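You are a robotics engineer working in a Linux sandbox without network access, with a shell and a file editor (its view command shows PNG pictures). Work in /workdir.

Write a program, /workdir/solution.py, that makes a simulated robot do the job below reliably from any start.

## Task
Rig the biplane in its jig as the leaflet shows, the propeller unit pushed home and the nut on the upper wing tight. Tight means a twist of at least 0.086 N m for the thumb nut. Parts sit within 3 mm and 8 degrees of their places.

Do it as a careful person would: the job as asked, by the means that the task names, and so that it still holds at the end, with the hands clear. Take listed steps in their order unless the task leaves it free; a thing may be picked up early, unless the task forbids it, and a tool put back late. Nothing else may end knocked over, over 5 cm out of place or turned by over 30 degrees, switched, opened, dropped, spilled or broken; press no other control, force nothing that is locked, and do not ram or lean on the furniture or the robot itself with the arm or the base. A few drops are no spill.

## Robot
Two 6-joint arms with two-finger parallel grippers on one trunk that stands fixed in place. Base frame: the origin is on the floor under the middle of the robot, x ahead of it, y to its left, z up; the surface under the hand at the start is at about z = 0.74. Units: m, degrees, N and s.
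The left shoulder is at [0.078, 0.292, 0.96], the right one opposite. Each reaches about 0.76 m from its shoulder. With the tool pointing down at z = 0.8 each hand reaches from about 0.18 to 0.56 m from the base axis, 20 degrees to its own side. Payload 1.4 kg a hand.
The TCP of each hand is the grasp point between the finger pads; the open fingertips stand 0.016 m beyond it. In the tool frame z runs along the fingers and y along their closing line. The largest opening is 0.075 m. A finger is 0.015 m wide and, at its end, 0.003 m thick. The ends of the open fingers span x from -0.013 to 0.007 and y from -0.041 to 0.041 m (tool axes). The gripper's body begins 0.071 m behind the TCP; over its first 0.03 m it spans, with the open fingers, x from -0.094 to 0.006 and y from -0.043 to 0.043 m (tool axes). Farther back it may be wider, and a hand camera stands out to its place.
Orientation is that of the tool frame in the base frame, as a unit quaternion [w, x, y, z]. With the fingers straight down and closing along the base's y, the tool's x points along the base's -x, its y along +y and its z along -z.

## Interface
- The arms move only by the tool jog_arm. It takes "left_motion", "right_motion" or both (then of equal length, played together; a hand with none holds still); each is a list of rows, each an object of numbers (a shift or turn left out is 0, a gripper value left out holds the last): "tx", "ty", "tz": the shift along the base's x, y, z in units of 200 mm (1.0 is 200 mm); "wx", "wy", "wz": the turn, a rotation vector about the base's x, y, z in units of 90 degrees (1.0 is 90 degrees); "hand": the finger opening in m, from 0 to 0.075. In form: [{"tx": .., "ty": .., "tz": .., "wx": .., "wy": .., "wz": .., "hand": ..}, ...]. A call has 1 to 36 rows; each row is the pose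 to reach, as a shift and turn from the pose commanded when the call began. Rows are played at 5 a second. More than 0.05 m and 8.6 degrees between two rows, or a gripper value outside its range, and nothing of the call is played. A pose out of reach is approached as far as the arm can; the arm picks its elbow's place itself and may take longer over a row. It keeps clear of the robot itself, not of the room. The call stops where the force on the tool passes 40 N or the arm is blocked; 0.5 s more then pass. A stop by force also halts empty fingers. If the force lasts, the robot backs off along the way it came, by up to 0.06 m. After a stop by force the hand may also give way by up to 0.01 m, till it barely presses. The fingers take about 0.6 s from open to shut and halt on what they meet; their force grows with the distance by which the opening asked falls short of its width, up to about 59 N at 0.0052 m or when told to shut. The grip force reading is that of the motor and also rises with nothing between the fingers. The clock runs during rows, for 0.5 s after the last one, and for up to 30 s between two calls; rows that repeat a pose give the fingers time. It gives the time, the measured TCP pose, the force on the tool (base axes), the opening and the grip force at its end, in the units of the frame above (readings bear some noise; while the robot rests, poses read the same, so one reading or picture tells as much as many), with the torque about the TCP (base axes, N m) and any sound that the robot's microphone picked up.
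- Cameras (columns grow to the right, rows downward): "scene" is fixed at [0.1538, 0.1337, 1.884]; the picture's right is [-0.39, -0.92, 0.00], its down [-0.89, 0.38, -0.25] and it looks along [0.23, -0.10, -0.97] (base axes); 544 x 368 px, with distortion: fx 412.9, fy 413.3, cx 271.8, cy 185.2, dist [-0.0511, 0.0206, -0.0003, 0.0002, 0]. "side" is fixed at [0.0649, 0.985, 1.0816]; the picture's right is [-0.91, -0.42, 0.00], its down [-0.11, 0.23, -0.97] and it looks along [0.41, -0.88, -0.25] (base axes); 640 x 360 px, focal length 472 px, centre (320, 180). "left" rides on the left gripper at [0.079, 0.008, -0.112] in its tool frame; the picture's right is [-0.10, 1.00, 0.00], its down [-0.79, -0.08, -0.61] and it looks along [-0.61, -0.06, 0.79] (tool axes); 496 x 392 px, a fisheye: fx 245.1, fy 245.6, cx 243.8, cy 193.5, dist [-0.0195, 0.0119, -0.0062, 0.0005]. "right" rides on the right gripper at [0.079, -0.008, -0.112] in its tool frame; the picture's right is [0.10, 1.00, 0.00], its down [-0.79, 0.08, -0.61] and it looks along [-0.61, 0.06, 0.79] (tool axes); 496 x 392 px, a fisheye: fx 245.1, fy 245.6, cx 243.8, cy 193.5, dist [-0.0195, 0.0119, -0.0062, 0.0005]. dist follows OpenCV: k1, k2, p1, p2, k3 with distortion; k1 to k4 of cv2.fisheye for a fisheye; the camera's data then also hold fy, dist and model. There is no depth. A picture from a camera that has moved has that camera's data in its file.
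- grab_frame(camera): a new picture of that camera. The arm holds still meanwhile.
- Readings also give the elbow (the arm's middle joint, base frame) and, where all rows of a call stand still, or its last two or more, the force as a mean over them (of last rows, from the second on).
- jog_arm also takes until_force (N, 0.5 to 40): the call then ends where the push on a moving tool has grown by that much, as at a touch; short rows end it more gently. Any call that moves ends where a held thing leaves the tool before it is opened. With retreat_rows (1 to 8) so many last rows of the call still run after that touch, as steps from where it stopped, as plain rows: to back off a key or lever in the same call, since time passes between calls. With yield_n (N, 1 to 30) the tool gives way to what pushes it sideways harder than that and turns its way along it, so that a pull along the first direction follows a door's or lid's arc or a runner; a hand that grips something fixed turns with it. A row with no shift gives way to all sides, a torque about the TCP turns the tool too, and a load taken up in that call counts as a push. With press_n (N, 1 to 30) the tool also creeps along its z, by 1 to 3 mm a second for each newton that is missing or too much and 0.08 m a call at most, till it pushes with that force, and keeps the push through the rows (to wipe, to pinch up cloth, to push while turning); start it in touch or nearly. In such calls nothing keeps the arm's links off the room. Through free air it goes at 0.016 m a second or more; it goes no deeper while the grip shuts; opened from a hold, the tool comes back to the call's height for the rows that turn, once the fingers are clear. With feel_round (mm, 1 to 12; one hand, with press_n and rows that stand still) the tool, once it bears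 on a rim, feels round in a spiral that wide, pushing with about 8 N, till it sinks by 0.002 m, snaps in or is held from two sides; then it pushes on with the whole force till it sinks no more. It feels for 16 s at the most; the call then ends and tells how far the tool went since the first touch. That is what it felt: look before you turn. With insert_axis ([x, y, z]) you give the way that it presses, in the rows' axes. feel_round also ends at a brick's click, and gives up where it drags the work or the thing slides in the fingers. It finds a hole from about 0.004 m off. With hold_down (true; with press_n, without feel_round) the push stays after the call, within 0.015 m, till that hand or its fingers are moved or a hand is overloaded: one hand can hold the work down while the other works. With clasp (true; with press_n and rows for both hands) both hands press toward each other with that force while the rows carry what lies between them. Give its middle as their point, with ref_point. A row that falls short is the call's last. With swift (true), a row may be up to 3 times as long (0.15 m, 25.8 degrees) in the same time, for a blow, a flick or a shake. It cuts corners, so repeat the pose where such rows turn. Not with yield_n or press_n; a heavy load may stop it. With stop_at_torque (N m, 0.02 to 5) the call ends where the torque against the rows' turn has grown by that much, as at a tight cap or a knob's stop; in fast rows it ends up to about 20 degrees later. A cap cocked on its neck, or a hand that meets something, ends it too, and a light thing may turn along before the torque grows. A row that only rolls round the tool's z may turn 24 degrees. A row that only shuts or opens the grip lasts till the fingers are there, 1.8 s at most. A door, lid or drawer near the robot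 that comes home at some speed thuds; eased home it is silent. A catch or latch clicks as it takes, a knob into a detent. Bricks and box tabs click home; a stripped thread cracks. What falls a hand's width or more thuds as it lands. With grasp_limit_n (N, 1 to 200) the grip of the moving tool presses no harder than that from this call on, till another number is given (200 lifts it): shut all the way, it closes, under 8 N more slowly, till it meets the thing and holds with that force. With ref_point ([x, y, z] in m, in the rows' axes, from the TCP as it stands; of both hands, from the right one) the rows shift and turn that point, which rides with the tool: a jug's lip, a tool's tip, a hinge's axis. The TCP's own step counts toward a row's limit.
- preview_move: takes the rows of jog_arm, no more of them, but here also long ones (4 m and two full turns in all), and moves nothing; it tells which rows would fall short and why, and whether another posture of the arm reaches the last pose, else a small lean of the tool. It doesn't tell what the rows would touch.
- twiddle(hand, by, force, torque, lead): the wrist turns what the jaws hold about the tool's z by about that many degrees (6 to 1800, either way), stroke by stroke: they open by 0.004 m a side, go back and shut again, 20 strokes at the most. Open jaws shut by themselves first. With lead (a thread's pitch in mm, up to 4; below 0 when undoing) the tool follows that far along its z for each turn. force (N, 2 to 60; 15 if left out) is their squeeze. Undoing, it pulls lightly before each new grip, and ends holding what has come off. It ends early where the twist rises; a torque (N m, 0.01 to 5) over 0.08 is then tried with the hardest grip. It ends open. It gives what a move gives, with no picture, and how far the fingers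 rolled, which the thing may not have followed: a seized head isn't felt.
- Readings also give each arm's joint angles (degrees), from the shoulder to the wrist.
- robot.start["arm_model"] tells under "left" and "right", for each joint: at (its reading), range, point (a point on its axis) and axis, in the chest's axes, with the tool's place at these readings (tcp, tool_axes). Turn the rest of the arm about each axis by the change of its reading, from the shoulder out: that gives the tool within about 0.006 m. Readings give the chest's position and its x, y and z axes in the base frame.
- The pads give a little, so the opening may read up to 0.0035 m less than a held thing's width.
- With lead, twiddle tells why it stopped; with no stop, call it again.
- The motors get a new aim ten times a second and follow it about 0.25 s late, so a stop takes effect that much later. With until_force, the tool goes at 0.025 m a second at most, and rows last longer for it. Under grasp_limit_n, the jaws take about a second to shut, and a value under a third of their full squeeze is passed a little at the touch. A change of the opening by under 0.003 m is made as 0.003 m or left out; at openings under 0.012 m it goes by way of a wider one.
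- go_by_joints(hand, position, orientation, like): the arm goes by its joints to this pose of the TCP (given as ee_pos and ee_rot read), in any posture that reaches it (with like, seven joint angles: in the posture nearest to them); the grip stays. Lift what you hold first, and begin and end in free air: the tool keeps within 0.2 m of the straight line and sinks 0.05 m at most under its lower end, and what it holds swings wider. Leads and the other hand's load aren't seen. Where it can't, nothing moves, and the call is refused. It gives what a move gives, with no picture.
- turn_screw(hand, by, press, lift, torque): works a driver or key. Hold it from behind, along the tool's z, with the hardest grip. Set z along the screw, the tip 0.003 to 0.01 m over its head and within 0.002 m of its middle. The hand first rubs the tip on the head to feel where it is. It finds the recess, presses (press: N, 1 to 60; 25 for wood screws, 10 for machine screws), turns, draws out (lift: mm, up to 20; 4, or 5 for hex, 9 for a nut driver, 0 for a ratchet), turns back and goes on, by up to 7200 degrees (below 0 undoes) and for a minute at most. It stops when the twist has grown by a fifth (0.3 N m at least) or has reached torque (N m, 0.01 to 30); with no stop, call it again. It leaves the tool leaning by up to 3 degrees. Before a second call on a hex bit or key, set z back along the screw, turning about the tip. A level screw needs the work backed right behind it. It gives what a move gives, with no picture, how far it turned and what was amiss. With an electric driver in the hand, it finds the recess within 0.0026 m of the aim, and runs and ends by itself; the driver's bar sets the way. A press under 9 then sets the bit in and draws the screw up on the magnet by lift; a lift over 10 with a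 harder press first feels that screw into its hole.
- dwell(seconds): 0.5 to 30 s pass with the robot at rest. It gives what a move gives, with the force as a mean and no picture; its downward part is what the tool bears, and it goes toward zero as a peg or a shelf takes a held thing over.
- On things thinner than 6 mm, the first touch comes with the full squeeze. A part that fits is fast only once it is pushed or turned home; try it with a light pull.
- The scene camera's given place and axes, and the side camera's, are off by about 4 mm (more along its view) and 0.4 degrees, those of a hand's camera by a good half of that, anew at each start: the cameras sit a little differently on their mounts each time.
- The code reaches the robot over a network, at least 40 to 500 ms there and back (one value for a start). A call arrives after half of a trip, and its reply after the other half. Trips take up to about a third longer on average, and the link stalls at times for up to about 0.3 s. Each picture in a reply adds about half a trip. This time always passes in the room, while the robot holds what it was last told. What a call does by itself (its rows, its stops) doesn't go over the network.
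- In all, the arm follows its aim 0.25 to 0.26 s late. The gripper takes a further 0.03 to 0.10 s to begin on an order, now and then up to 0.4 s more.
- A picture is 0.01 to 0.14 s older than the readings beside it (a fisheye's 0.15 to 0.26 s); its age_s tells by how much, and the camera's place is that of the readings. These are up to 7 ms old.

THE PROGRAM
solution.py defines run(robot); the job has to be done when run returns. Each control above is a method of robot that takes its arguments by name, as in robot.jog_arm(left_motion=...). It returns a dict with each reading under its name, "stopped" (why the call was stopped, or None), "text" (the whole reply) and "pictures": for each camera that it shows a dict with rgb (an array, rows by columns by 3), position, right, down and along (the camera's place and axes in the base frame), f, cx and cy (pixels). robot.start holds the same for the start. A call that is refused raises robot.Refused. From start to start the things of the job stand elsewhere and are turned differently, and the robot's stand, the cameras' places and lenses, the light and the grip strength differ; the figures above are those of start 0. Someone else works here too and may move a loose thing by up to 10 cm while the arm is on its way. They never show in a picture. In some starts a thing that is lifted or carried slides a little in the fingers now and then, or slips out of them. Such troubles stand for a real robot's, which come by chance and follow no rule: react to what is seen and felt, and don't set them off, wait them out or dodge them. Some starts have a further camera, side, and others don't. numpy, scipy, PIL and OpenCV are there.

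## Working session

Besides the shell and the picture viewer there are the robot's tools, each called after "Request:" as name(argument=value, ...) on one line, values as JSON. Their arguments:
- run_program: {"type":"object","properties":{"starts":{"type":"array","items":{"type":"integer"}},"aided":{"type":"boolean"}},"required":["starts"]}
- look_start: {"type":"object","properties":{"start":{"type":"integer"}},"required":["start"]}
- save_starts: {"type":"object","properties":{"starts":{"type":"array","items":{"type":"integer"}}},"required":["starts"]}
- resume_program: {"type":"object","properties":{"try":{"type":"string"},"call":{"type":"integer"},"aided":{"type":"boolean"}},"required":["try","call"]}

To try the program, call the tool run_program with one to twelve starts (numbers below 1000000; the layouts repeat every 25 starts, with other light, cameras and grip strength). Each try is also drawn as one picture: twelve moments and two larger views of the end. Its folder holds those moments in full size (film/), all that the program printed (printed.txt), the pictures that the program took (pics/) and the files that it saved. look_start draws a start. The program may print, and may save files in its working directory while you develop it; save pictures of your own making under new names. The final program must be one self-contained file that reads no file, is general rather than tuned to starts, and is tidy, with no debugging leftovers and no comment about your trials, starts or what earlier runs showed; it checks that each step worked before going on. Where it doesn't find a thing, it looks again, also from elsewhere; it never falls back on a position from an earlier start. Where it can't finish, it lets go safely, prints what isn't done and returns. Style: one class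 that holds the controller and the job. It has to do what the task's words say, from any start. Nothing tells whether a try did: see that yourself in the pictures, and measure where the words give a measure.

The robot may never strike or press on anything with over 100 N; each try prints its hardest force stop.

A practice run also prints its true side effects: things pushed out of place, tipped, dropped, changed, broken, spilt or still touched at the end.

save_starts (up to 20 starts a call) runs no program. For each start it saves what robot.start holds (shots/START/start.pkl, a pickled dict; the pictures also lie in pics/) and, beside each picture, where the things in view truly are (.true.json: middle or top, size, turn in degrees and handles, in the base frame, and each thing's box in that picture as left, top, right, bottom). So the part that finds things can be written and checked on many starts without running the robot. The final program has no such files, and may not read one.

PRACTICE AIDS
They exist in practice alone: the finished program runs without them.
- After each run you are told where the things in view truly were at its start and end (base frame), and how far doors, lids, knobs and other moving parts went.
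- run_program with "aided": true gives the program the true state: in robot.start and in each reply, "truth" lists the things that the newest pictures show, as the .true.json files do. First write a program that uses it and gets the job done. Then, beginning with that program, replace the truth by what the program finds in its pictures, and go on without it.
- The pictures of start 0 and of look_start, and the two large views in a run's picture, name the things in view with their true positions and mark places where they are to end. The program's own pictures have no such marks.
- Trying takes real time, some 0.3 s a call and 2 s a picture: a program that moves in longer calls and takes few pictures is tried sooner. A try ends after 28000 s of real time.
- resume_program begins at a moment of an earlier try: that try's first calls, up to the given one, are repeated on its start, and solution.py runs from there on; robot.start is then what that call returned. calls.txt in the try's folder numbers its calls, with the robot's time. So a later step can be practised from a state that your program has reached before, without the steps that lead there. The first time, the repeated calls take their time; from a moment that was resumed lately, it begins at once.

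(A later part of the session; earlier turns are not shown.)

```bash
cd /workdir; cat src/e_sense.py
```

```text
class Rigger:
    """The controller of both arms and the job."""

    def __init__(self, robot):
        self.robot, self.rng = robot, np.random.default_rng(0)
        self.nodes, self.state, self.covariance = {}, np.zeros(0), np.zeros((0, 0))
        self.shapes = {name: build(entry[0]()) for name, entry in FIXTURES.items()}
        self.shapes.update({name: build(part.model(), 5) for name, part in PARTS.items()})
        self.pieces = [Bag(link=link, jaw=jaw, shape=build(solids, spacing)) for link, jaw, spacing, solids in robot_pieces()]
        self.present, self.fitted, self.arms = [], [], {}
        start = robot.start
        self.lenses = {camera: lens_of(start["pictures"][camera]) for camera in HANDS + ("scene",)}
        self.add_node("scene", None, camera_pose(start["pictures"]["scene"]), six((5, 5, 10), 0.5))
        for hand in HANDS:
            shoulder = np.add(start["chest position"], start["arm_model"][hand]["point"][0] * (X + Y))
            self.add_node(hand + " base", None, pose(shoulder), six(12, 1))
            errors = self.add_states(np.r_[np.array([1, 1.5, 1.5, 3, 3, 3, 0.01, 0.05, 0.1, 0.3, 0.4, 0.4]) * DEG, DRIFT])
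            self.state[errors][6:12] = np.array([0, 0.05, 0.1, 0.6, 0.7, 0.5]) * DEG
            self.arms[hand] = Bag(base=pose(shoulder), errors=errors, q=None, command=None, width=OPEN, opening=OPEN, load=None,
                                  grip=None, bias=np.zeros(6), band=DEAD_BAND.copy(), pulses=np.array([PULSE, PULSE]))
            mount = inverse(self.read_pose(start, hand)) @ camera_pose(start["pictures"][hand])
            self.add_node(hand, hand + " tool", mount, six(1.8, 0.22))
        self.note(start)
        for name in self.shapes:
            self.add_node(name, None, pose(), six(1, 1))

    # ---- what is believed

    def add_states(self, sigmas):
        span = slice(len(self.state), len(self.state) + len(sigmas))
        self.state = np.r_[self.state, 0 * sigmas]
        self.covariance = np.pad(self.covariance, (0, len(sigmas)))
        self.covariance[span, span] = np.diag(sigmas**2)
        return span

    def learn(self, before, rows, misses, weights):
        """A step of the filter's iterated update.  Gives the covariance that it would leave."""
        weighted = rows.T * weights
        learnt = np.linalg.solve(np.eye(len(before)) + self.covariance @ weighted @ rows, self.covariance)
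        self.state = before + learnt @ weighted @ (misses + rows @ (self.state - before))
        return (learnt + learnt.T) / 2

    def add_node(self, name, parent, anchor, sigmas):
        self.nodes[name] = Bag(parent=parent, anchor=anchor, span=self.add_states(sigmas))

    def put(self, name, place, sigmas, parent=None):
        """Starts anew with the belief that a thing is at a pose, lying still or riding with a parent."""
        node = self.nodes[name]
        node.parent, node.anchor = parent, place if parent is None else inverse(self.where(parent)) @ place
        self.state[node.span], self.covariance[node.span], self.covariance[:, node.span] = 0, 0, 0
        self.loosen(name, sigmas)
        if name not in self.present:
            self.present.append(name)

    def loosen(self, name, sigmas):
        """Allows for a thing having shifted and turned about its middle."""
        node = self.nodes[name]
        middle = self.shapes[name].middle if name in self.shapes else np.zeros(3)
        root = lever(-node.anchor[:3, :3] @ middle) * sigmas
        self.covariance[node.span, node.span] += root @ root.T

    def forget(self, name):
        if name in self.present:
            self.present.remove(name)

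    def held(self):
        return [arm.load for arm in self.arms.values()]

    def flex(self, hand, q):
        """How far the links truly are from the motors' angles."""
        offset, sag, drift = self.state[self.arms[hand].errors].reshape(3, 6)
        return offset + drift + sag * weight_torques(links(np.eye(4), q + offset))

    def frames(self, hand, q=None):
        q = self.arms[hand].q if q is None else q
        return links(self.where(hand + " base"), q + self.flex(hand, q))

    def reach(self, hand, tools):
        """The motors' angles that truly bring the tool to poses."""
        q = joints_for(self.where(hand + " base"), tools)
        return q - self.flex(hand, q - self.state[self.arms[hand].errors][:6])

    def where(self, name):
        if name.endswith(" tool"):
            return self.frames(name.split()[0])[6]
        node = self.nodes[name]
        own = shifted(node.anchor, self.state[node.span])
        return own if node.parent is None else self.where(node.parent) @ own

    def slopes(self, name):
        """How a thing shifts and turns about the origin with the filter's state."""
        if name is None:
            return np.zeros((6, len(self.state)))
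        if name.endswith(" tool"):
            hand = name.split()[0]
            frames, out = self.frames(hand), self.slopes(hand + " base")
            twists = screws(frames)
            out[:, self.arms[hand].errors] = np.hstack([twists, twists * weight_torques(frames), twists])
            return out
        node = self.nodes[name]
        out, axes = self.slopes(node.parent), np.eye(3) if node.parent is None else self.where(node.parent)[:3, :3]
        out[:, node.span] = lever(-self.where(name)[:3, 3]) @ np.kron(np.eye(2), axes)
        return out

    def middle(self, name):
        return apply(self.where(name), self.shapes[name].middle)

    def doubt(self, name, reference="jig", covariance=None):
        """By how much a thing or a tool may be off from where it is believed to be beside another."""
        point, radius = (self.middle(name), self.shapes[name].radius) if name in self.shapes else (self.where(name)[:3, 3], 0.03)
        slopes = np.r_[1, 1, 1, [0.6 * radius] * 3][:, None] * (lever(point) @ (self.slopes(name) - self.slopes(reference)))
        return np.sqrt(np.trace(slopes @ (self.covariance if covariance is None else covariance) @ slopes.T))

    @staticmethod
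    def read_pose(reply, hand):
        return pose(reply[hand + "_ee_pos"], Rotation.from_quat(np.roll(reply[hand + "_ee_rot"], -1)).as_rotvec())

    def note(self, reply):
        """Takes in the readings of a reply."""
        for hand, arm in self.arms.items():
            q = (np.delete(reply[hand + "_joint angles"], 2) - [0, 0, 90, 0, 90, 0]) * JOINT_SIGNS[hand] * DEG
            frames, weights = links(arm.base, q), 1 / six(0.1, 0.05)
            system = np.vstack([weights[:, None] * (lever(frames[6, :3, 3]) @ screws(frames)), np.eye(6) / (0.035 * DEG)])
            misses = np.r_[weights * difference(self.read_pose(reply, hand), frames[6]), np.zeros(6)]
            self.assume(hand, q + np.linalg.lstsq(system, misses, rcond=None)[0])
            arm.width = reply[hand + "_gripper_width"]

    def assume(self, hand, q):
        """Has the arm at these angles; what was learnt about its last posture fades with the way."""
        arm = self.arms[hand]
        way = 0 if arm.q is None else norm(q - arm.q)
        arm.q, drift = q, slice(arm.errors.stop - 6, arm.errors.stop)
        kept = np.exp(-way / 0.8 - 0.1 * min(way / (0.1 * DEG), 1)**2)
        self.state[drift] *= kept
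        self.covariance[drift] *= kept
        self.covariance[:, drift] *= kept
        self.covariance[drift, drift] += np.diag(DRIFT**2) * (1 - kept**2)
        self.loosen(hand + " base", six(0.3, 0) * np.sqrt(way))

    def jolt(self, hand, size):
        """Allows for an arm having given way."""
        drift = slice(self.arms[hand].errors.stop - 6, self.arms[hand].errors.stop)
        self.covariance[drift, drift] += np.diag(size * DRIFT)**2

    # ---- seeing

    def arm_bodies(self, hand):
        frames, half = self.frames(hand), self.arms[hand].width / 2
        return [(piece.shape, frames[piece.link] @ pose(piece.jaw * half * Y)) for piece in self.pieces]

    def bodies(self):
        """The shapes and poses of all that is known, and which of them have no edges to rely on."""
        bodies = [(self.shapes[name], self.where(name)) for name in self.present] + self.arm_bodies("left") + self.arm_bodies("right")
        return bodies, [i for i in range(len(bodies)) if i >= len(self.present) or self.present[i] == "leaflet"]

    def edges_of(self, camera, names, spacing):
        bodies, vague = self.bodies()
        wanted = [self.present.index(name) for name in names]
        return outline(bodies, wanted, self.lenses[camera], self.where(camera), spacing, [i for i in vague if i not in wanted])

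    def edge_rows(self, camera, edges):
        """The edge points' pixels as now believed, and how they move along their normals with the state."""
        groups = [(edges.body == i, self.present[i]) for i in np.unique(edges.body)]
        points = np.zeros_like(edges.point)
        for k, name in groups:
            points[k] = apply(self.where(name), edges.point[k])
        pixels, slopes = edge_slopes(self.lenses[camera], self.where(camera), points, edges.normal)
        rows, eye = np.zeros((len(points), len(self.state))), self.slopes(camera)
        for k, name in groups:
            rows[k] = slopes[k] @ (self.slopes(name) - eye)
        return pixels, slopes, rows

    def edge_noise(self, camera, edges, sigma=0.5):
        return (sigma**2 + (0.3 * MM * self.lenses[camera].focal[0] / edges.depth)**2) / edges.weight

    def shoot(self, camera):
        """Takes a picture; again, with new readings, if the arm has crept on since the last ones."""
        for _ in range(3):
            picture, arm = self.robot.grab_frame(camera=camera)["pictures"][camera], self.arms.get(camera)
            if not arm or norm((links(arm.base, arm.q)[6] @ self.nodes[camera].anchor)[:3, 3] - picture["position"]) < 1.7 * MM:
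                break
            self.note(self.robot.dwell(seconds=0.5))
        return Bag(camera=camera, lens=self.lenses[camera], image=picture["rgb"].astype(np.float32), tint=np.zeros(3), seen={})

    def render(self, shot, stride, name=None):
        """Pixels on a grid, all over the picture or round one thing, and what they are believed to show."""
        low, high = np.zeros(2), shot.lens.size
        if name:
            corners = project(shot.lens, apply(inverse(self.where(shot.camera)) @ self.where(name), self.shapes[name].corners))
            low, high = np.clip([corners.min(0), corners.max(0) + 1], 0, high)
            stride = max(stride, int(np.sqrt(np.prod(high - low) / 3000)))
        pixels = np.stack(np.meshgrid(*(np.arange(int(a), int(b), stride) for a, b in zip(low, high))), -1)
        bodies, vague = self.bodies()
        hit = cast(bodies, self.where(shot.camera), rays_of(shot.lens, pixels.reshape(-1, 2)))
        hit.pixel, hit.grid, hit.area = pixels.reshape(-1, 2), pixels.shape[:2], stride**2
        hit.vague = np.isin(hit.body, vague) | ~in_picture(shot.lens, hit.pixel)
        hit.seen = tone(shot.image[hit.pixel[:, 1], hit.pixel[:, 0]]) - shot.tint
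        return hit

    def balance(self, shot):
        """Finds the picture's brightness and colour cast."""
        hit = self.render(shot, 11)
        usable = (hit.body >= 0) & ~hit.vague
        if usable.sum() > 10:
            shot.tint = shot.tint + np.median(hit.seen[usable] - tone(hit.colour[usable]), 0)

    def fit(self, shot, names, least=0.3):
        """Fits things' edges to a picture and, if they fit well enough, learns from it.  Gives how well."""
        camera, before, covariance = shot.camera, self.state.copy(), self.covariance
        scale = 1
        for _ in range(3):
            edges = self.edges_of(camera, names, 9)
            if len(edges.depth) < 6:
                break
            _, slopes, _ = self.edge_rows(camera, edges)
            relative = self.slopes(names[0]) - self.slopes(camera)
            loose = relative @ covariance @ relative.T
            spread = scale * np.sqrt(np.mean(((slopes @ loose) * slopes).sum(1)))
            if spread < 0.8:
                break
            step = best_step(match(shot.image, edges, int(min(3 * spread + 3, 48)), shot.tint), slopes, scale**2 * loose, self.rng)
            self.state = self.state + covariance @ relative.T @ np.linalg.solve(loose + 1e-12 * np.eye(6), step)
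            if spread < 4:
                break
            scale *= 0.3
        for reach, sigmas in ((5, (2, 1.4, 1)), (3, (1, 0.7, 0.6))):
            edges = self.edges_of(camera, names, 5)
            if len(edges.depth) < 6:
                self.state = before
                return None
            match(shot.image, edges, reach, shot.tint)
            for sigma in sigmas:
                pixels, _, rows = self.edge_rows(camera, edges)
                miss, sure = choose(edges, ((pixels - edges.pixel) * edges.normal).sum(1), sigma)
                learnt = self.learn(before, rows, miss, sure / self.edge_noise(camera, edges, sigma))
        counts = np.minimum(edges.contrast / 0.4, 1) * edges.weight
        for i in np.unique(edges.body):
            k = edges.body == i
            shot.seen[self.present[i]] = Bag(count=counts[k].sum(), fit=counts[k] @ sure[k] / (counts[k].sum() + 1e-9))
        quality = counts @ sure / (counts.sum() + 1)
        if quality >= least:
            self.covariance = learnt
        else:
            self.state = before
        return quality

    def find_fingers(self, shot):
        """Learns how a hand's camera sits from where it sees the rims of the fingers."""
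        hand, before = shot.camera, self.state.copy()
        rims = np.array(FINGER_RIMS) * MM + self.arms[hand].width / 2 * Y
        rims = np.concatenate([rims, rims[:, ::-1] * [1, -1, 1]])
        points = apply(self.where(hand + " tool"), np.linspace(rims[:, :-1], rims[:, 1:], 9).reshape(9, -1, 3))
        middles = (points[1:] + points[:-1]).reshape(-1, 3) / 2
        sides = np.tile([tone(np.array(PAINTS["robot"])), [np.nan] * 3], (len(middles), 1, 1))
        for reach, sigma in ((9, 3), (6, 2), (4, 1.2), (3, 0.8)):
            ways = np.diff(project(shot.lens, apply(inverse(self.where(hand)), points)), axis=0).reshape(-1, 2)
            normals = unit(ways)[:, ::-1] * [-1, 1]
            pixels, slopes = edge_slopes(shot.lens, self.where(hand), middles, normals)
            edges = match(shot.image, Bag(pixel=pixels, normal=normals, length=8 * norm(ways), sides=sides), reach, shot.tint)
            miss, sure = choose(edges, np.zeros(len(pixels)), sigma)
            learnt = self.learn(before, slopes @ (self.slopes(hand + " tool") - self.slopes(hand)), miss, sure / sigma**2)
        self.covariance = learnt

    def look(self, camera):
        """Takes a picture and learns from all the things that it shows."""
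        shot = self.shoot(camera)
        self.balance(shot)
        parts = [name for name in self.present if name in PARTS]
        for name in parts:
            self.loosen(name, six(0.04, 0.03))
        doubts = {name: self.doubt(name) for name in self.present if name != "jig"}
        steady = ["jig"] + [name for name in doubts if doubts[name] < 1.5 * MM and name not in self.held() + ["leaflet"]]
        shot.quality = self.fit(shot, steady, 0.35)
        if shot.quality is not None and shot.quality < 0.35 and camera in HANDS:
            self.jolt(camera, 3)
            shot.quality = self.fit(shot, steady)
        self.balance(shot)
        for name in sorted(doubts, key=lambda name: name in PARTS):
            if name not in steady:
                self.fit(shot, [name], 0.4)
        for name in parts:
            if name in shot.seen and shot.seen[name].count > 8 and (shot.seen[name].fit < 0.35 or name in self.held()):
                self.refit(shot, name)
        return shot

    def refit(self, shot, name):
        """Tries whether a part fits a picture clearly better if it is taken to have moved."""
        covariance, seen = self.covariance.copy(), shot.seen[name]
        least = max(1.25 * seen.fit, 0.38)
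        for sigmas in (six(0.7, 1.5), six(3, 7))[:1 + (seen.fit < 0.35)]:
            self.loosen(name, sigmas)
            if (self.fit(shot, [name], least) or 0) >= least:
                return
        self.covariance, shot.seen[name] = covariance, seen

    @staticmethod
    def sees(shot, name):
        """Whether a picture bears out that a thing is where it is believed to be."""
        return name in shot.seen and shot.seen[name].count > 5 and shot.seen[name].fit > 0.3

    def evidence(self, shot, name):
        """For each of a part's paints, how much better each pixel fits it than what lies behind; and that scene."""
        self.forget(name)
        behind = self.render(shot, 2)
        expected = tone(behind.colour).reshape(behind.grid + (3,))
        seen = tone(cv2.blur(shot.image, (2, 2), anchor=(0, 0))[::2, ::2]) - shot.tint
        usual = np.nan_to_num([mismatch(seen, np.roll(expected, (i, j), (0, 1))) for i, j in ((0, 0), (1, 0), (-1, 0), (0, 1), (0, -1))], nan=3).min(0)
        usable = ~behind.vague.reshape(behind.grid)
        return {paint: np.clip(np.minimum(usual, 6) - np.minimum(mismatch(seen, tone(0.9 * np.array(PAINTS[paint]))), 6), -4, 4) * usable
                for paint in set(self.shapes[name].paints)}, behind

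    def search(self, shot, name, near=None):
        """Looks for a loose part in a picture, anywhere on the bench or near a point.  Gives whether it was found."""
        shape, part, eye = self.shapes[name], PARTS[name], self.where(shot.camera)
        evidence, behind = self.evidence(shot, name)
        spots = apply(eye, rays_of(shot.lens, behind.pixel + 0.5) * behind.depth[:, None])
        odds = np.maximum(cv2.blur(evidence[part.paint], (2, 2)).ravel() - 0.8, 0)**2
        odds *= (norm(np.maximum(np.abs(spots - self.middle("bench")) - np.ptp(self.shapes["bench"].corners, axis=0) / 2, 0)) < 0.12)
        if near is not None:
            odds *= norm(spots - near) < shape.radius + 0.06
        if odds.sum() < 4:
            return False
        terrain, some = self.terrain(), self.rng.permutation(len(shape.skin))[:120]
        points, paints = shape.skin[some], shape.skin_paints[some]

        def rest(places):
            world = apply(places, points)
            places[:, 2, 3] += (np.maximum(height_at(terrain, world), TABLE) - world[..., 2]).max(1)
            return places

        def merit(places):
            pixels = np.rint(project(shot.lens, apply(inverse(eye) @ places, points)) / 2 - 0.25).astype(int)
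            u, v = np.clip(pixels, 0, np.array(behind.grid[::-1]) - 1).transpose(2, 0, 1)
            return sum(evidence[paint][v[:, paints == paint], u[:, paints == paint]].sum(1) for paint in set(paints))

        choices = []
        for up in part.ups:
            n = 2500
            places = turned(Z, self.rng.uniform(0, 2 * np.pi, n)) @ upright(up)
            spot, anchor = spots[self.rng.choice(len(odds), n, p=odds / odds.sum())], self.rng.choice(points[paints == part.paint], n)
            ray = eye[:3, 3] - spot
            for _ in range(2):
                held = (places @ np.c_[anchor, np.ones(n)][..., None])[:, :3, 0]
                lift = np.clip(held[:, 2] - spot[:, 2], 0, 0.08) / ray[:, 2]
                places[:, :3, 3] += spot + lift[:, None] * ray - held
                places = rest(places)
            for size in (1, 0.6, 0.35, 0.2):
                elite = places[np.argsort(-merit(places))[:30]]
                steps = self.rng.normal(size=(360, 6)) * six((5, 5, 0), (5, 5, 12)) * size
                centred = shifted(np.repeat(elite, 12, 0) @ pose(shape.middle), steps) @ pose(-shape.middle)
                places = np.concatenate([elite, rest(centred)])
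            choices.append(self.try_pose(shot, name, places[merit(places).argmax()], evidence))
        best = max(choices, key=lambda choice: choice.merit)
        self.forget(name)
        if best.merit > 0:
            self.put(name, best.place, six(1, 2))
            self.covariance[self.nodes[name].span, self.nodes[name].span] += best.covariance
        return best.merit > 0

    def try_pose(self, shot, name, place, evidence):
        """Fits a part from a guessed pose, leaving the beliefs about all else as they are, and rates it."""
        span, coarse = self.nodes[name].span, max(1, norm(place[:3, 3] - self.where(shot.camera)[:3, 3]) / 0.5)
        self.put(name, place, six((3 * coarse, 3 * coarse, 1.5), (4, 4, 6)))
        state, covariance = self.state.copy(), self.covariance.copy()
        quality = self.fit(shot, [name], 0) or 0
        hit = self.render(shot, 1, name)
        own = (hit.body == self.present.index(name)) & in_picture(shot.lens, hit.pixel)
        paints, (u, v) = np.array(self.shapes[name].paints)[hit.face[own]], hit.pixel[own].T // 2
        total = sum(evidence[paint][v[paints == paint], u[paints == paint]].sum() for paint in set(paints))
        choice = Bag(place=self.where(name), covariance=self.covariance[span, span], merit=(total - 0.4 * own.sum()) * hit.area * quality)
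        self.state, self.covariance = state, covariance
        return choice
```

```bash
cd /workdir; cat src/z_dev.py /tmp/x3.py /tmp/x1.py; cat src/a_geometry.py
```

```text
# ======================================================= development harness
import os, pickle, time, traceback, json
np.set_printoptions(precision=2, suppress=True, linewidth=200)
SHORT = {"lower wing": "LW", "upper wing": "UW", "left strut": "LS", "right strut": "RS"}
KEEP_OUT = ("robot", "shapes", "pieces")


def log(*a):
    with open("log.txt", "a") as f:
        print("[%d]" % Spy.calls, *a, file=f)


def ypr(m):
    return Rotation.from_matrix(m[:3, :3]).as_euler("ZYX", degrees=True)


def mmdeg(v):
    return np.r_[v[:3] / MM, v[3:] / DEG]


class Spy:
    calls = 0

    def __init__(s, robot):
        s._r, s.start, s.Refused, s.last = robot, robot.start, robot.Refused, robot.start

    def __getattr__(s, k):
        f = getattr(s._r, k)

        def call(**kw):
            Spy.calls += 1
            try:
                reply = f(**kw)
            except s.Refused as e:
                log("REFUSED", k, str(e)[:300])
                raise
            if k != "grab_frame":
                s.last = reply
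            if "sound" in reply["text"].lower() or "heard" in reply["text"].lower():
                log("SOUND", [line for line in reply["text"].split("\n") if "sound" in line.lower() or "heard" in line.lower()])
            if reply.get("stopped") or "out of reach" in reply["text"]:
                log("STOP", k, reply["stopped"] or "out of reach")
            with open("replies.pkl", "ab") as g:
                pickle.dump((Spy.calls, k, kw, {a: b for a, b in reply.items() if a != "pictures"}), g)
            return reply
        return call


class Dev(Rigger):
    def memory(self):
        return {k: v for k, v in vars(self).items() if k not in KEEP_OUT}

    def snap(self, shot):
        os.makedirs("snaps", exist_ok=True)
        light = Bag(**{**vars(shot), "image": shot.image.astype(np.uint8)})
        memory = {**self.memory(), "covariance": self.covariance.astype(np.float32)}
        pickle.dump((memory, light), open("snaps/%04d.pkl" % shot.call, "wb"))

    def shoot(self, camera):
        shot = super().shoot(camera)
        shot.call = Spy.calls
        self.snap(shot)
        return shot

    def look(self, camera, *a, **k):
        t = time.process_time()
        shot = super().look(camera, *a, **k)
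        self.snap(shot)
        log("look", camera, "q %.2f" % (shot.quality or 0), " ".join("%s %d/%.2f" % (SHORT.get(n, n[:3]), s.count, s.fit) for n, s in shot.seen.items() if s.count > 3 and (n in PARTS or n == "jig")))
        return shot

    def search(self, shot, name, *a, **k):
        found = super().search(shot, name, *a, **k)
        log("search", name, shot.camera, found, *((self.relative(name),) if found else ()))
        self.snap(shot)
        return found

    def settle(self, hand, goal, tolerance):
        c = Spy.calls
        done = super().settle(hand, goal, tolerance)
        log("settle", hand, done, mmdeg(difference(goal, self.where(hand + " tool"))), "in %d" % (Spy.calls - c))
        return done

    def travel(self, hand, goal, *a):
        t = time.process_time()
        done = super().travel(hand, goal, *a)
        if not done or time.process_time() - t > 3:
            log("travel", hand, done, goal / DEG, "%.1fs" % (time.process_time() - t))
        return done

    def nudge(self, hand, step):
        q = self.arms[hand].q
        super().nudge(hand, step)
        log("      nudge", step / DEG, "got", (self.arms[hand].q - q) / DEG)

    def refit(self, shot, name):
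        before, place = shot.seen[name].fit, self.where(name)
        super().refit(shot, name)
        if shot.seen[name].fit != before:
            log("refit", name, "%.2f -> %.2f" % (before, shot.seen[name].fit), mmdeg(difference(self.where(name), place)))

    def show(self, name, tag=""):
        log("   ", tag, "gaps", (self.gaps(name) / MM).ravel(), "rot", rotvec(inverse(self.seat_of(name)) @ self.where(name)) / DEG, "doubt %.2f" % (self.doubt(name, SEATS[name].on) / MM))

    def plan(self, name, *a, **k):
        t = time.process_time()
        p = super().plan(name, *a, **k)
        if p is None:
            log("plan", name, "NONE")
        else:
            log("plan", name, HANDS[p.hand], "spot" * p.spot, "%.1f" % p.total, "lean %.0f %.0f" % tuple(np.degrees(np.arccos(-(m @ p.tool)[2, 2])) for m in (p.start, p.end)),
                "at", p.centre / MM, "%.1fs" % (time.process_time() - t))
        return p

    def take(self, name, carry):
        done = super().take(name, carry)
        hand = HANDS[carry.hand]
        log("take", name, done, "width %.1f" % (self.arms[hand].width / MM), "force", self.robot.last[hand + "_finger_force"],
            "off plan", mmdeg(difference(self.where(name) @ carry.twin @ carry.tool, self.where(hand + " tool"))))
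        return done

    def relative(self, name, reference="jig"):
        m = inverse(self.where(reference)) @ self.where(name)
        return np.r_[m[:3, 3] / MM, ypr(m)]

    def checkpoint(self, label):
        os.makedirs("marks", exist_ok=True)
        pickle.dump(self.memory(), open("marks/%04d.pkl" % Spy.calls, "wb"))
        log("MARK", label, "clock", self.robot.last.get("clock"))


def make(robot, cls):
    robot = Spy(robot)
    if os.path.exists("/workdir/resume.txt"):
        folder, call = open("/workdir/resume.txt").read().split()
        Spy.calls = int(call)
        robot.start = pickle.load(open("/workdir/runs/%s/start.pkl" % folder, "rb"))
        pickle.dump(robot.start, open("start.pkl", "wb"))
        r = cls(robot)
        vars(r).update(pickle.load(open("/workdir/runs/%s/marks/%04d.pkl" % (folder, int(call)), "rb")))
        return r, True
    pickle.dump(robot.start, open("start.pkl", "wb"))
    return cls(robot), False


def run(robot):
    r, resumed = make(robot, globals().get("Trial", Dev))
    try:
        r.work() if not hasattr(r, "trial") else r.trial(resumed)
    except Exception:
        log(traceback.format_exc())
        print(traceback.format_exc()[-100:])
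    r.checkpoint("end")


class Trial(Dev):
    def trial(self, resumed):
        name = "nut"
        self.let_go("right", six(0.5, 1))
        self.look_twice("right")
        self.show(name, "released")
        self.put(name, self.where(name), six(0.3, 1), "fuselage")
        hand, tool, posture = self.stance()
        log("stance", hand, posture / DEG)
        path, _ = self.stroke(hand, tool, posture)
        first = self.frames(hand, path[0])[6]
        self.travel(hand, self.reach(hand, pose(0.03 * Z) @ first), NUT_OPENING)
        self.look(hand)
        path, _ = self.stroke(hand, tool, posture)
        self.settle(hand, self.frames(hand, path[0])[6], 1.2 * MM)
        self.checkpoint("stance")
        tight = 0
        for k in range(32):
            twist = self.turn_nut(hand, tool, 10)
            if k % 4 == 3:
                self.look(OTHER[hand])
                self.show(name, "after %d" % (k + 1))
                self.checkpoint("strokes")
            tight = tight + 1 if twist > 0.1 else 0
            if tight > 2:
                break
        self.lift(hand)
        self.look_twice(hand)
        for name in PARTS:
            self.show(name, name)


class Trial(Dev):
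    def trial(self, resumed):
        for hand in HANDS:
            if self.arms[hand].load:
                self.fit_in(hand)
        for name in PARTS:
            if name not in self.fitted and name != "nut":
                self.mount(name)
"""Rigs the wooden biplane in its jig.

Every thing on the bench has a small model made of convex solids.  One Kalman
filter holds the poses of all things and the errors of both arms and is fed
with the models' edges as found in the pictures.  Grips, views and paths are
planned on a height map, and the soft joints are nudged until a part stands
over its seat.  Lengths are in m and angles in rad, but the models are in mm.
"""
import itertools
from types import SimpleNamespace as Bag

import cv2
import numpy as np
from scipy.spatial import ConvexHull, cKDTree
from scipy.spatial.transform import Rotation

MM, DEG = 1e-3, np.pi / 180
X, Y, Z = np.eye(3)
HANDS = ("left", "right")
OTHER = {"left": "right", "right": "left"}


# ---------------------------------------------------------------- geometry

def norm(v):
    return np.linalg.norm(v, axis=-1)


def unit(v):
    return v / (norm(v)[..., None] + 1e-12)


def skew(v):
    """The matrices of the cross product with v."""
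    v = np.asarray(v, float)
    m = np.zeros(v.shape + (3,))
    m[..., 2, 1], m[..., 0, 2], m[..., 1, 0] = v[..., 0], v[..., 1], v[..., 2]
    return m - m.swapaxes(-1, -2)


def pose(place=(0, 0, 0), turn=(0, 0, 0)):
    """Poses (4 by 4) from places and rotation vectors."""
    place, turn = np.broadcast_arrays(np.asarray(place, float), np.asarray(turn, float))
    angle = np.sqrt((turn * turn).sum(-1))[..., None, None] + 1e-12
    k = skew(turn) / angle
    m = np.zeros(place.shape[:-1] + (4, 4))
    m[..., :3, :3] = np.eye(3) + np.sin(angle) * k + (1 - np.cos(angle)) * (k @ k)
    m[..., :3, 3], m[..., 3, 3] = place, 1
    return m


def turned(axis, angle):
    return pose(turn=np.multiply.outer(angle, axis))


def from_axes(x, y, z, place):
    m = pose(place + 0 * x)
    m[..., :3, :3] = np.stack([x, y, z], -1)
    return m


def upright(up):
    """The shortest turn that points a direction upward."""
    axis = np.cross(unit(np.array(up, float)), Z)
    return turned(unit(axis) if norm(axis) > 1e-6 else X, np.arctan2(norm(axis), unit(np.array(up, float))[2]))


def inverse(m):
    out = np.zeros(m.shape)
    out[..., :3, :3] = m[..., :3, :3].swapaxes(-1, -2)
    out[..., :3, 3:] = -out[..., :3, :3] @ m[..., :3, 3:]
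    out[..., 3, 3] = 1
    return out


def apply(m, points):
    """Points (n by 3) or one point, moved by one pose or by many."""
    points = np.asarray(points, float)
    if points.ndim == 1:
        return m[..., :3, :3] @ points + m[..., :3, 3]
    return points @ m[..., :3, :3].swapaxes(-1, -2) + m[..., None, :3, 3]


def rotvec(m):
    return Rotation.from_matrix(m[..., :3, :3]).as_rotvec()


def shifted(m, step):
    """The pose m, shifted and turned about its own origin by six numbers."""
    out = pose(turn=step[..., 3:]) @ m
    out[..., :3, 3] = m[..., :3, 3] + step[..., :3]
    return out


def difference(to, start):
    """The six numbers that take one pose to another."""
    return np.r_[to[:3, 3] - start[:3, 3], rotvec(to @ inverse(start))]


def lever(point):
    """Takes a shift and turn about the origin to the same about a point."""
    m = np.eye(6)
    m[:3, 3:] = -skew(point)
    return m


def pick(u, count):
    """Whole numbers under a count from numbers between -1 and 1."""
    return np.minimum((u + 1) / 2 * count, count - 1).astype(int)


def six(shift, turn):
    """Six numbers from shifts in mm and turns in degrees."""
    return np.r_[np.broadcast_to(shift, 3) * MM, np.broadcast_to(turn, 3) * DEG]


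# -------------------------------------------------------------------- arms

UPPER_ARM, FOREARM, WRIST, TOOL = 0.264, (0.245, 0.06), 0.074, (0.1664, 0.044)
JOINT_PLACES = [(0, 0, 0), (0.02, 0, 0), (0, 0, UPPER_ARM), (FOREARM[0], 0, FOREARM[1]), (WRIST, 0, 0), (0, 0, 0)]
JOINT_AXES = np.array([Z, Y, Y, Y, Z, X])
JOINT_SIGNS = {"left": np.array([-1, 1, 1, 1, 1, -1]), "right": np.array([1, 1, 1, 1, -1, 1])}
JOINT_LOW = np.array([-110, -70, -57, -85, -78, -115]) * DEG
JOINT_HIGH = np.array([110, 110, 78, 85, 78, 115]) * DEG
FLANGE = pose((TOOL[0], 0, -TOOL[1]), 90 * DEG * Y)
STIFFNESS = np.array([80, 80, 80, 10, 10, 10.0])
DEAD_BAND = np.array([0.45, 1.4, 0.9, 1.15, 1.1, 0.8]) * DEG
PULSE = np.array([0.95, 2.6, 1.5, 1.5, 1.55, 1.15]) * DEG
PULSE_GAIN = np.array([0.38, 0.7, 0.45, 0.42, 0.45, 0.42])
SCATTER = np.array([0.06, 0.2, 0.22, 0.12, 0.07, 0.07]) * DEG


def links(base, q):
    """The frames of the six links and of the tool."""
    out = [base]
    for j in range(6):
        out.append(out[-1] @ pose(JOINT_PLACES[j], q[..., j, None] * JOINT_AXES[j]))
    return np.stack(out[1:] + [out[-1] @ FLANGE], -3)


def screws(frames):
    """How the tool moves about the origin with each joint (6 by 6)."""
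    axes = (frames[..., :6, :3, :3] @ JOINT_AXES[:, :, None])[..., 0]
    return np.concatenate([np.cross(frames[..., :6, :3, 3], axes), axes], -1).swapaxes(-1, -2)


def weight_torques(frames):
    """What the arm's own weight asks of each joint."""
    masses = [(0, 0, 0, 0), (1.3, 0, 0, 0.13), (1.0, 0.12, 0, 0.03), (0.45, 0.04, 0, 0.02), (0.4, 0.02, 0, 0.02), (0.8, 0.075, 0, -0.005)]
    twists, total, out = screws(frames), 0, []
    for j in reversed(range(6)):
        force = -9.81 * masses[j][0] * Z
        moment = np.cross(apply(frames[..., j, :, :], masses[j][1:]), force)
        total = total + np.concatenate([force + 0 * moment, moment], -1)
        out.append((twists[..., j] * total).sum(-1))
    return np.stack(out[::-1], -1)


def joints_for(base, tool):
    """The joint angles of tool poses; out of reach the elbow's is beyond its range."""
    m = inverse(base) @ tool
    wrist = m[..., :3, 3] - TOOL[0] * m[..., :3, 2] - TOOL[1] * m[..., :3, 0]
    q1 = np.arctan2(wrist[..., 1], wrist[..., 0])
    m = turned(Z, -q1) @ m
    along, across = m[..., :3, 2], m[..., :3, 1]
    q5 = np.arcsin(np.clip(along[..., 1], -1, 1))
    pitch = np.arctan2(-along[..., 2], along[..., 0])
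    sin, cos = np.sin(pitch), np.cos(pitch)
    level = across[..., 1] * np.cos(q5) - (across[..., 0] * cos - across[..., 2] * sin) * np.sin(q5)
    q6 = np.arctan2(across[..., 0] * sin + across[..., 2] * cos, level)
    r = np.hypot(wrist[..., 0], wrist[..., 1]) - JOINT_PLACES[1][0] - WRIST * cos
    z = wrist[..., 2] + WRIST * sin
    forearm = np.hypot(*FOREARM)
    bend = np.arccos(np.clip((r * r + z * z - UPPER_ARM**2 - forearm**2) / (2 * UPPER_ARM * forearm), -1, 1))
    q2 = np.arctan2(r, z) - np.arctan2(forearm * np.sin(bend), UPPER_ARM + forearm * np.cos(bend))
    q3 = bend - np.arctan2(*FOREARM)
    return np.stack([q1, q2, q3, pitch - q2 - q3, q5, q6], -1)


def joint_room(q):
    """How far the joints are from the nearest end of a range."""
    return np.minimum(q - JOINT_LOW, JOINT_HIGH - q).min(-1)
```

```bash
cd /workdir; grep -n "def nut" -A14 src/b_models.py; grep -n "def pylon" -A14 src/b_models.py; grep -n "def upper_wing" -A16 src/b_models.py; grep -n "def robot_pieces" -B12 -A32 src/b_models.py; grep -v "look\|nudge" runs/037_start9/log.txt | cut -c1-220 | head -70
```

```text
168:def nut():
169-    neck, top = 3.5, 12.8
170-    return [rod(0, 0, 9.9, neck, top, "yellow", n=20), rod(0, 0, 6.5, 0, neck, "yellow", n=12)] + [mark(ring(0, 0, 2.1, 8), z, "hole") for z in (0, top)]
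171-
172-
173-def finger(k, *corners):
174-    """A piece of a finger from corners (x, inner y, outer y, z)."""
175-    return hull([(x, k * y, z) for x, inner, outer, z in corners for y in (inner, outer)], "robot")
176-
177-
178-FINGERTIP = np.array([(x, y, 16) for x in (-6, 7) for y in (-3, 3)]) * MM
179-FINGER_RIMS = [[(-6, 0.2, 14), (-13.6, 0.2, 5.4), (-17.8, 0.1, 0), (-46, 2.4, -27.2)],
180-               [(6.6, 24.5, -53.2), (6.4, 11.2, -21.1), (5.9, 7.3, -9.2), (6.7, 2.5, 13.9)]]
181-
182-
162:def pylon():
163-    top = 22
164-    return [prism([(i * x, j * y) for x, y in ((17, 4.4), (16, 6)) for i in BOTH for j in BOTH], 0, top, "birch")] + [
165-        mark(oblong(k * 9, 0, 2.3, 2.3), z, "hole") for k in BOTH for z in (0, top)]
166-
167-
168-def nut():
169-    neck, top = 3.5, 12.8
170-    return [rod(0, 0, 9.9, neck, top, "yellow", n=20), rod(0, 0, 6.5, 0, neck, "yellow", n=12)] + [mark(ring(0, 0, 2.1, 8), z, "hole") for z in (0, top)]
171-
172-
173-def finger(k, *corners):
174-    """A piece of a finger from corners (x, inner y, outer y, z)."""
175-    return hull([(x, k * y, z) for x, inner, outer, z in corners for y in (inner, outer)], "robot")
176-
101:def upper_wing():
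102-    top = 4
103-    solids = [wing("cream")]
104-    for k in BOTH:
105-        solids += [mark(oblong(k * 9, 0, 2.2, 2.2), top, "hole"), mark(oblong(2, k * 96, 8.4, 1.9), top, "hole"),
106-                   mark([(-24, k * 48.5), (-24, k * 59.8), (24.3, k * 79.5), (24.3, k * 68)], top, "red")]
107-    return solids
108-
109-
110-def tailplane():
111-    top = 3
112-    return [prism(mirrored([(-19, 16.3), (-12.2, 46), (-2.2, 54), (11.8, 54), (19, 46)]), 0, top, "red"),
113-            mark(oblong(0, 0, 6.4, 1.6), top, "hole")] + [mark(oblong(k * 13, 0, 1.6, 1.6), top, "hole") for k in BOTH]
114-
115-
116-def fuselage():
117-    nose, kink, waist, boom, end, wide, slim, top, belly, deck, under = -57.9, -42.5, 38, 72.3, 135, 13, 7.7, 28, -4.9, 24.4, 10.2
171-
172-
173-def finger(k, *corners):
174-    """A piece of a finger from corners (x, inner y, outer y, z)."""
175-    return hull([(x, k * y, z) for x, inner, outer, z in corners for y in (inner, outer)], "robot")
176-
177-
178-FINGERTIP = np.array([(x, y, 16) for x in (-6, 7) for y in (-3, 3)]) * MM
179-FINGER_RIMS = [[(-6, 0.2, 14), (-13.6, 0.2, 5.4), (-17.8, 0.1, 0), (-46, 2.4, -27.2)],
180-               [(6.6, 24.5, -53.2), (6.4, 11.2, -21.1), (5.9, 7.3, -9.2), (6.7, 2.5, 13.9)]]
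181-
182-
183:def robot_pieces():
184-    """Each piece of an arm: its link (6 is the tool), its jaw, the spacing of its skin, its solids."""
185-    pieces = []
186-    for k in BOTH:
187-        pieces += [(6, k, 2.5, [finger(k, (7, 0, 3, 16), (-6, 0, 3, 16), (7, 0, 5.8, 0), (-18.5, 0, 5, 0))]),
188-                   (6, k, 6, [finger(k, (7, 0, 5.8, 0), (-18.5, 0, 5, 0), (7, 0, 14.5, -28), (-48, 2, 11, -28))]),
189-                   (6, k, 14, [finger(k, (8, 0, 14.5, -28), (-48, 2, 11, -28), (8, 6, 27, -56), (-94, 6, 22, -42), (-94, 6, 33, -66), (0, 6, 30, -66))])]
190-    camera = prism([(88, -105), (70, -119), (84, -137), (102, -123)], -19, 19, "robot", None, 1)
191-    return pieces + [(6, 0, 14, [box(-94, 7, -43, 43, -95, -57, "robot")]), (6, 0, 7, [camera]),
192-                     (6, 0, 12, [box(-15, 80, -10, 10, -133, -118, "robot")]), (6, 0, 24, [rod(-44, 0, 33, -195, -95, "robot")]),
193-                     (3, 0, 30, [box(-35, 105, -38, 38, -35, 75, "robot")]),
194-                     (2, 0, 40, [prism([(-35, -35), (-35, 35), (50, 95), (245, 95), (245, 25), (40, -35)], -40, 40, "robot", None, 1)]),
195-                     (1, 0, 50, [box(-38, 38, -48, 48, 60, 295, "robot")])]
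196-
197-
198-def skin_of(corners, spacing):
199-    """Points all over a convex solid."""
200-    points = []
201-    for triangle in corners[ConvexHull(corners).simplices]:
202-        n = int(2 * norm(triangle - np.roll(triangle, 1, 0)).max() / spacing) + 1
203-        i, j = np.triu_indices(n + 1)
204-        points.append(np.c_[i, j - i, n - j] / n @ triangle)
205-    points = np.vstack(points)
206-    order = np.argsort(-norm(points - corners.mean(0)))
207-    tree, taken, kept = cKDTree(points), np.zeros(len(points), bool), []
208-    for i in order:
209-        if not taken[i]:
210-            kept.append(i)
211-            taken[tree.query_ball_point(points[i], 0.75 * spacing)] = True
212-    return points[kept]
213-
214-
215-def build(solids, spacing=None):
[564]     released gaps [-0.23  0.16  4.77] rot [-0.46  0.4  -1.05] doubt 0.49
[564] stance right [ 32.44  54.86 -39.83  71.39  -1.2   13.33]
[567] refit tailplane 0.29 -> 0.44 [-0.77 -0.36 -1.    3.64 -0.08 -1.38]
[573] settle right False [ 0.05  0.2   1.1   0.66  0.45 -0.22] in 6
[573] MARK stance clock 1071.7
[574]    off [ 1.47 -1.13  0.09] nut [ 0.02 -0.09  4.49] fus [ 0.3   0.3  -0.19  0.28  0.17  0.02]
[576]    off [-0.35 -0.34 -0.01] nut [ 0.06 -0.05  4.46] fus [ 0.32  0.28 -0.16  0.29  0.16  0.04]
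[578] stroke twist 0.037 short [-0.13 -0.14  0.23 -0.13  0.26  0.24] width 18.4 18.4 11.1 [-0.01, -0.06, 0.0]
[581]    off [ 0.56 -1.68  0.  ] nut [-0.31 -0.06  4.32] fus [ 0.17  0.3  -0.07  0.16  0.13  0.02]
[583]    off [-0.1  -0.8  -0.04] nut [-0.44 -0.03  4.2 ] fus [ 0.08  0.32 -0.01  0.08  0.11  0.01]
[585] stroke twist 0.021 short [-0.14 -0.    0.02  0.01  0.41  0.14] width 19.2 19.2 13.4 [-0.03, 0.0, 0.0]
[588]    off [ 1.07 -1.    0.05] nut [-0.47 -0.03  4.03] fus [0.04 0.34 0.02 0.03 0.08 0.02]
[590]    off [ 0.28  0.03 -0.01] nut [-0.46 -0.    3.98] fus [0.01 0.36 0.04 0.01 0.06 0.02]
[592] stroke twist -0.000 short [-0.18 -0.04  0.03  0.07  0.54  0.01] width 19.2 19.2 9.5 [-0.04, 0.01, 0.01]
[595]    off [ 0.56 -0.8   0.04] nut [-0.42 -0.02  3.9 ] fus [-0.03  0.35  0.03 -0.03  0.05  0.02]
[597] stroke twist 0.013 short [-0.14 -0.13  0.3  -0.12  0.27  0.1 ] width 18.8 18.4 7.6 [-0.05, 0.01, 0.05]
[600]     after 4 gaps [-0.31 -0.03  3.93] rot [-0.47  0.82 -1.06] doubt 0.84
[600] MARK strokes clock 1144.8
[601]    off [ 0.99 -1.01  0.02] nut [-0.31 -0.02  3.66] fus [-0.08  0.4  -0.06 -0.1   0.02  0.04]
[603]    off [ 0.25  0.07 -0.03] nut [-0.3   0.01  3.6 ] fus [-0.09  0.4  -0.03 -0.1   0.02  0.05]
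[605] stroke twist 0.026 short [-0.16  0.02 -0.07  0.19  0.59  0.16] width 19.2 19.2 10.8 [-0.07, -0.05, 0.04]
[608]    off [-0.38 -1.26 -0.01] nut [-0.41 -0.    3.47] fus [-0.07  0.39 -0.01 -0.08  0.01  0.07]
[610]    off [ 1.15 -0.14 -0.01] nut [-0.37  0.08  3.32] fus [-0.07  0.37 -0.01 -0.09 -0.    0.08]
[612] stroke twist 0.007 short [-0.15  0.07 -0.15  0.22  0.5   0.03] width 18.4 18.4 11.3 [-0.05, -0.01, 0.01]
[615]    off [ 1.56 -0.8   0.04] nut [-0.28  0.12  3.16] fus [-0.09  0.38  0.   -0.1   0.    0.07]
[617]    off [ 0.12  0.89 -0.04] nut [-0.3   0.16  2.98] fus [-0.1   0.38  0.01 -0.11 -0.    0.06]
[619] stroke twist 0.033 short [-0.16  0.06 -0.11  0.3   0.55  0.18] width 19.2 19.2 9.0 [-0.02, -0.05, 0.03]
[622]    off [2.15 0.92 0.03] nut [-0.57  0.13  2.83] fus [-0.08  0.34  0.01 -0.09 -0.01  0.06]
[624]    off [-0.37 -0.07 -0.01] nut [-0.58  0.29  2.73] fus [-0.05  0.33  0.01 -0.06 -0.02  0.07]
[626] stroke twist 0.018 short [-0.24 -0.03  0.07  0.07  0.51  0.11] width 19.2 19.2 10.8 [-0.01, -0.02, 0.02]
[629]     after 8 gaps [-0.54  0.28  2.76] rot [-0.02  0.78 -1.12] doubt 0.93
[629] MARK strokes clock 1221.1
[630]    off [1.7  0.32 0.04] nut [-0.66  0.29  2.57] fus [-0.04  0.36  0.02 -0.05 -0.01  0.08]
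[632]    off [1.15 1.12 0.01] nut [-0.66  0.42  2.51] fus [-0.05  0.33  0.03 -0.05 -0.01  0.08]
[634]    off [-0.54 -0.15 -0.01] nut [-0.69  0.47  2.44] fus [-0.05  0.32  0.03 -0.05 -0.03  0.07]
[636] stroke twist 0.013 short [-0.21 -0.04  0.15  0.02  0.31  0.08] width 18.8 18.0 10.4 [-0.04, -0.05, 0.01]
[639]    off [ 0.57 -1.34  0.01] nut [-0.64  0.47  2.24] fus [-0.05  0.32  0.04 -0.06 -0.03  0.06]
[641]    off [-0.08 -0.32 -0.03] nut [-0.62  0.6   2.11] fus [-0.05  0.32  0.06 -0.05 -0.05  0.06]
[643] stroke twist 0.034 short [-0.17  0.12 -0.19  0.35  0.33  0.16] width 19.2 19.2 11.0 [0.0, 0.0, 0.05]
[646]    off [ 1.57 -0.78  0.01] nut [-0.38  0.56  1.96] fus [-0.07  0.32  0.04 -0.07 -0.06  0.07]
[648]    off [-0.11 -0.12 -0.04] nut [-0.36  0.64  1.93] fus [-0.08  0.3   0.03 -0.09 -0.08  0.07]
[650] stroke twist 0.015 short [-0.17 -0.02  0.12 -0.07  0.13  0.09] width 18.4 18.4 6.6 [-0.02, -0.04, -0.03]
[653]    off [-0.5  -1.57  0.03] nut [-0.26  0.72  1.79] fus [-0.05  0.27  0.04 -0.06 -0.02  0.08]
[655]    off [0.55 0.57 0.  ] nut [-0.35  0.78  1.73] fus [-0.03  0.27  0.05 -0.04  0.01  0.1 ]
[657] stroke twist 0.001 short [-0.1   0.07 -0.08  0.3   0.36 -0.02] width 19.2 19.2 13.2 [0.0, 0.0, -0.02]
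[660]     after 12 gaps [-0.26  0.72  1.81] rot [ 0.37  0.96 -1.19] doubt 0.83
[660] MARK strokes clock 1298.4
[661]    off [ 0.82 -1.09  0.01] nut [-0.22  0.69  1.7 ] fus [-0.11  0.32 -0.04 -0.13 -0.03  0.1 ]
[663]    off [ 0.29 -0.29 -0.02] nut [-0.12  0.74  1.66] fus [-0.13  0.36 -0.01 -0.14 -0.03  0.1 ]
[665] stroke twist 0.006 short [-0.18  0.05  0.01  0.11  0.1   0.01] width 18.8 18.8 9.9 [-0.03, -0.04, -0.01]
[668]    off [ 1.61 -0.35  0.01] nut [-0.29  0.62  1.4 ] fus [-0.12  0.35  0.01 -0.13 -0.03  0.09]
[670]    off [ 1.01  0.65 -0.02] nut [-0.31  0.71  1.2 ] fus [-0.1   0.32  0.04 -0.1  -0.03  0.08]
[672] stroke twist 0.037 short [-0.18 -0.06  0.33 -0.19  0.01  0.23] width 18.4 18.0 9.8 [0.04, -0.06, 0.07]
[675]    off [ 1.36 -0.82  0.03] nut [-0.06  0.66  0.96] fus [-0.09  0.3   0.02 -0.1  -0.01  0.1 ]
[677]    off [-0.48  0.31 -0.03] nut [-0.01  0.67  0.73] fus [-0.09  0.29 -0.   -0.1   0.01  0.1 ]
[679] stroke twist -0.005 short [-0.31  0.06 -0.07  0.12  0.09 -0.06] width 19.2 18.0 9.4 [-0.01, 0.0, -0.01]
[682]    off [ 0.18 -1.74  0.  ] nut [-0.12  0.6   0.46] fus [-0.07  0.27  0.01 -0.08 -0.05  0.1 ]
[684]    off [-0.41  0.08 -0.04] nut [-0.08  0.6   0.28] fus [-0.05  0.24  0.03 -0.06 -0.1   0.11]
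[686] stroke twist 0.013 short [-0.21  0.    0.04  0.04  0.47  0.1 ] width 19.2 18.0 6.3 [0.03, -0.03, 0.07]
[689]     after 16 gaps [-0.02  0.58  0.3 ] rot [-0.57  0.41 -1.19] doubt 0.96
[689] MARK strokes clock 1373.8
[690]    off [ 2.08 -0.68  0.02] nut [-0.19  0.65  0.17] fus [-0.07  0.32  0.03 -0.08 -0.09  0.12]
[692]    off [ 0.99  0.34 -0.02] nut [-0.26  0.72  0.1 ] fus [-0.08  0.3   0.07 -0.09 -0.09  0.11]
[694] stroke twist 0.014 short [-0.14  0.14 -0.28  0.44  0.13  0.02] width 19.2 18.0 10.2 [-0.02, 0.05, 0.02]
[697]    off [ 1.01 -0.9  -0.  ] nut [-0.07  0.78  0.01] fus [-0.07  0.3   0.07 -0.07 -0.1   0.11]
[699]    off [ 0.44 -0.   -0.03] nut [-0.03  0.75 -0.12] fus [-0.05  0.3   0.08 -0.06 -0.11  0.12]
[701] stroke twist -0.013 short [-0.29  0.19  0.   -0.17 -0.09 -0.07] width 0.0 0.0 24.7 [-0.05, 0.01, -0.01]
[704]    off [ 2.31 -0.83  0.02] nut [ 0.02  0.84 -0.18] fus [-0.02  0.27  0.06 -0.03 -0.07  0.14]
[706]    off [ 0.25  0.22 -0.04] nut [-0.04  0.81 -0.13] fus [ 0.    0.26  0.06 -0.01 -0.05  0.15]
[708] stroke twist -0.010 short [-0.31  0.11 -0.26 -0.06 -0.1  -0.07] width 0.0 0.0 31.7 [-0.02, 0.0, 0.0]
```

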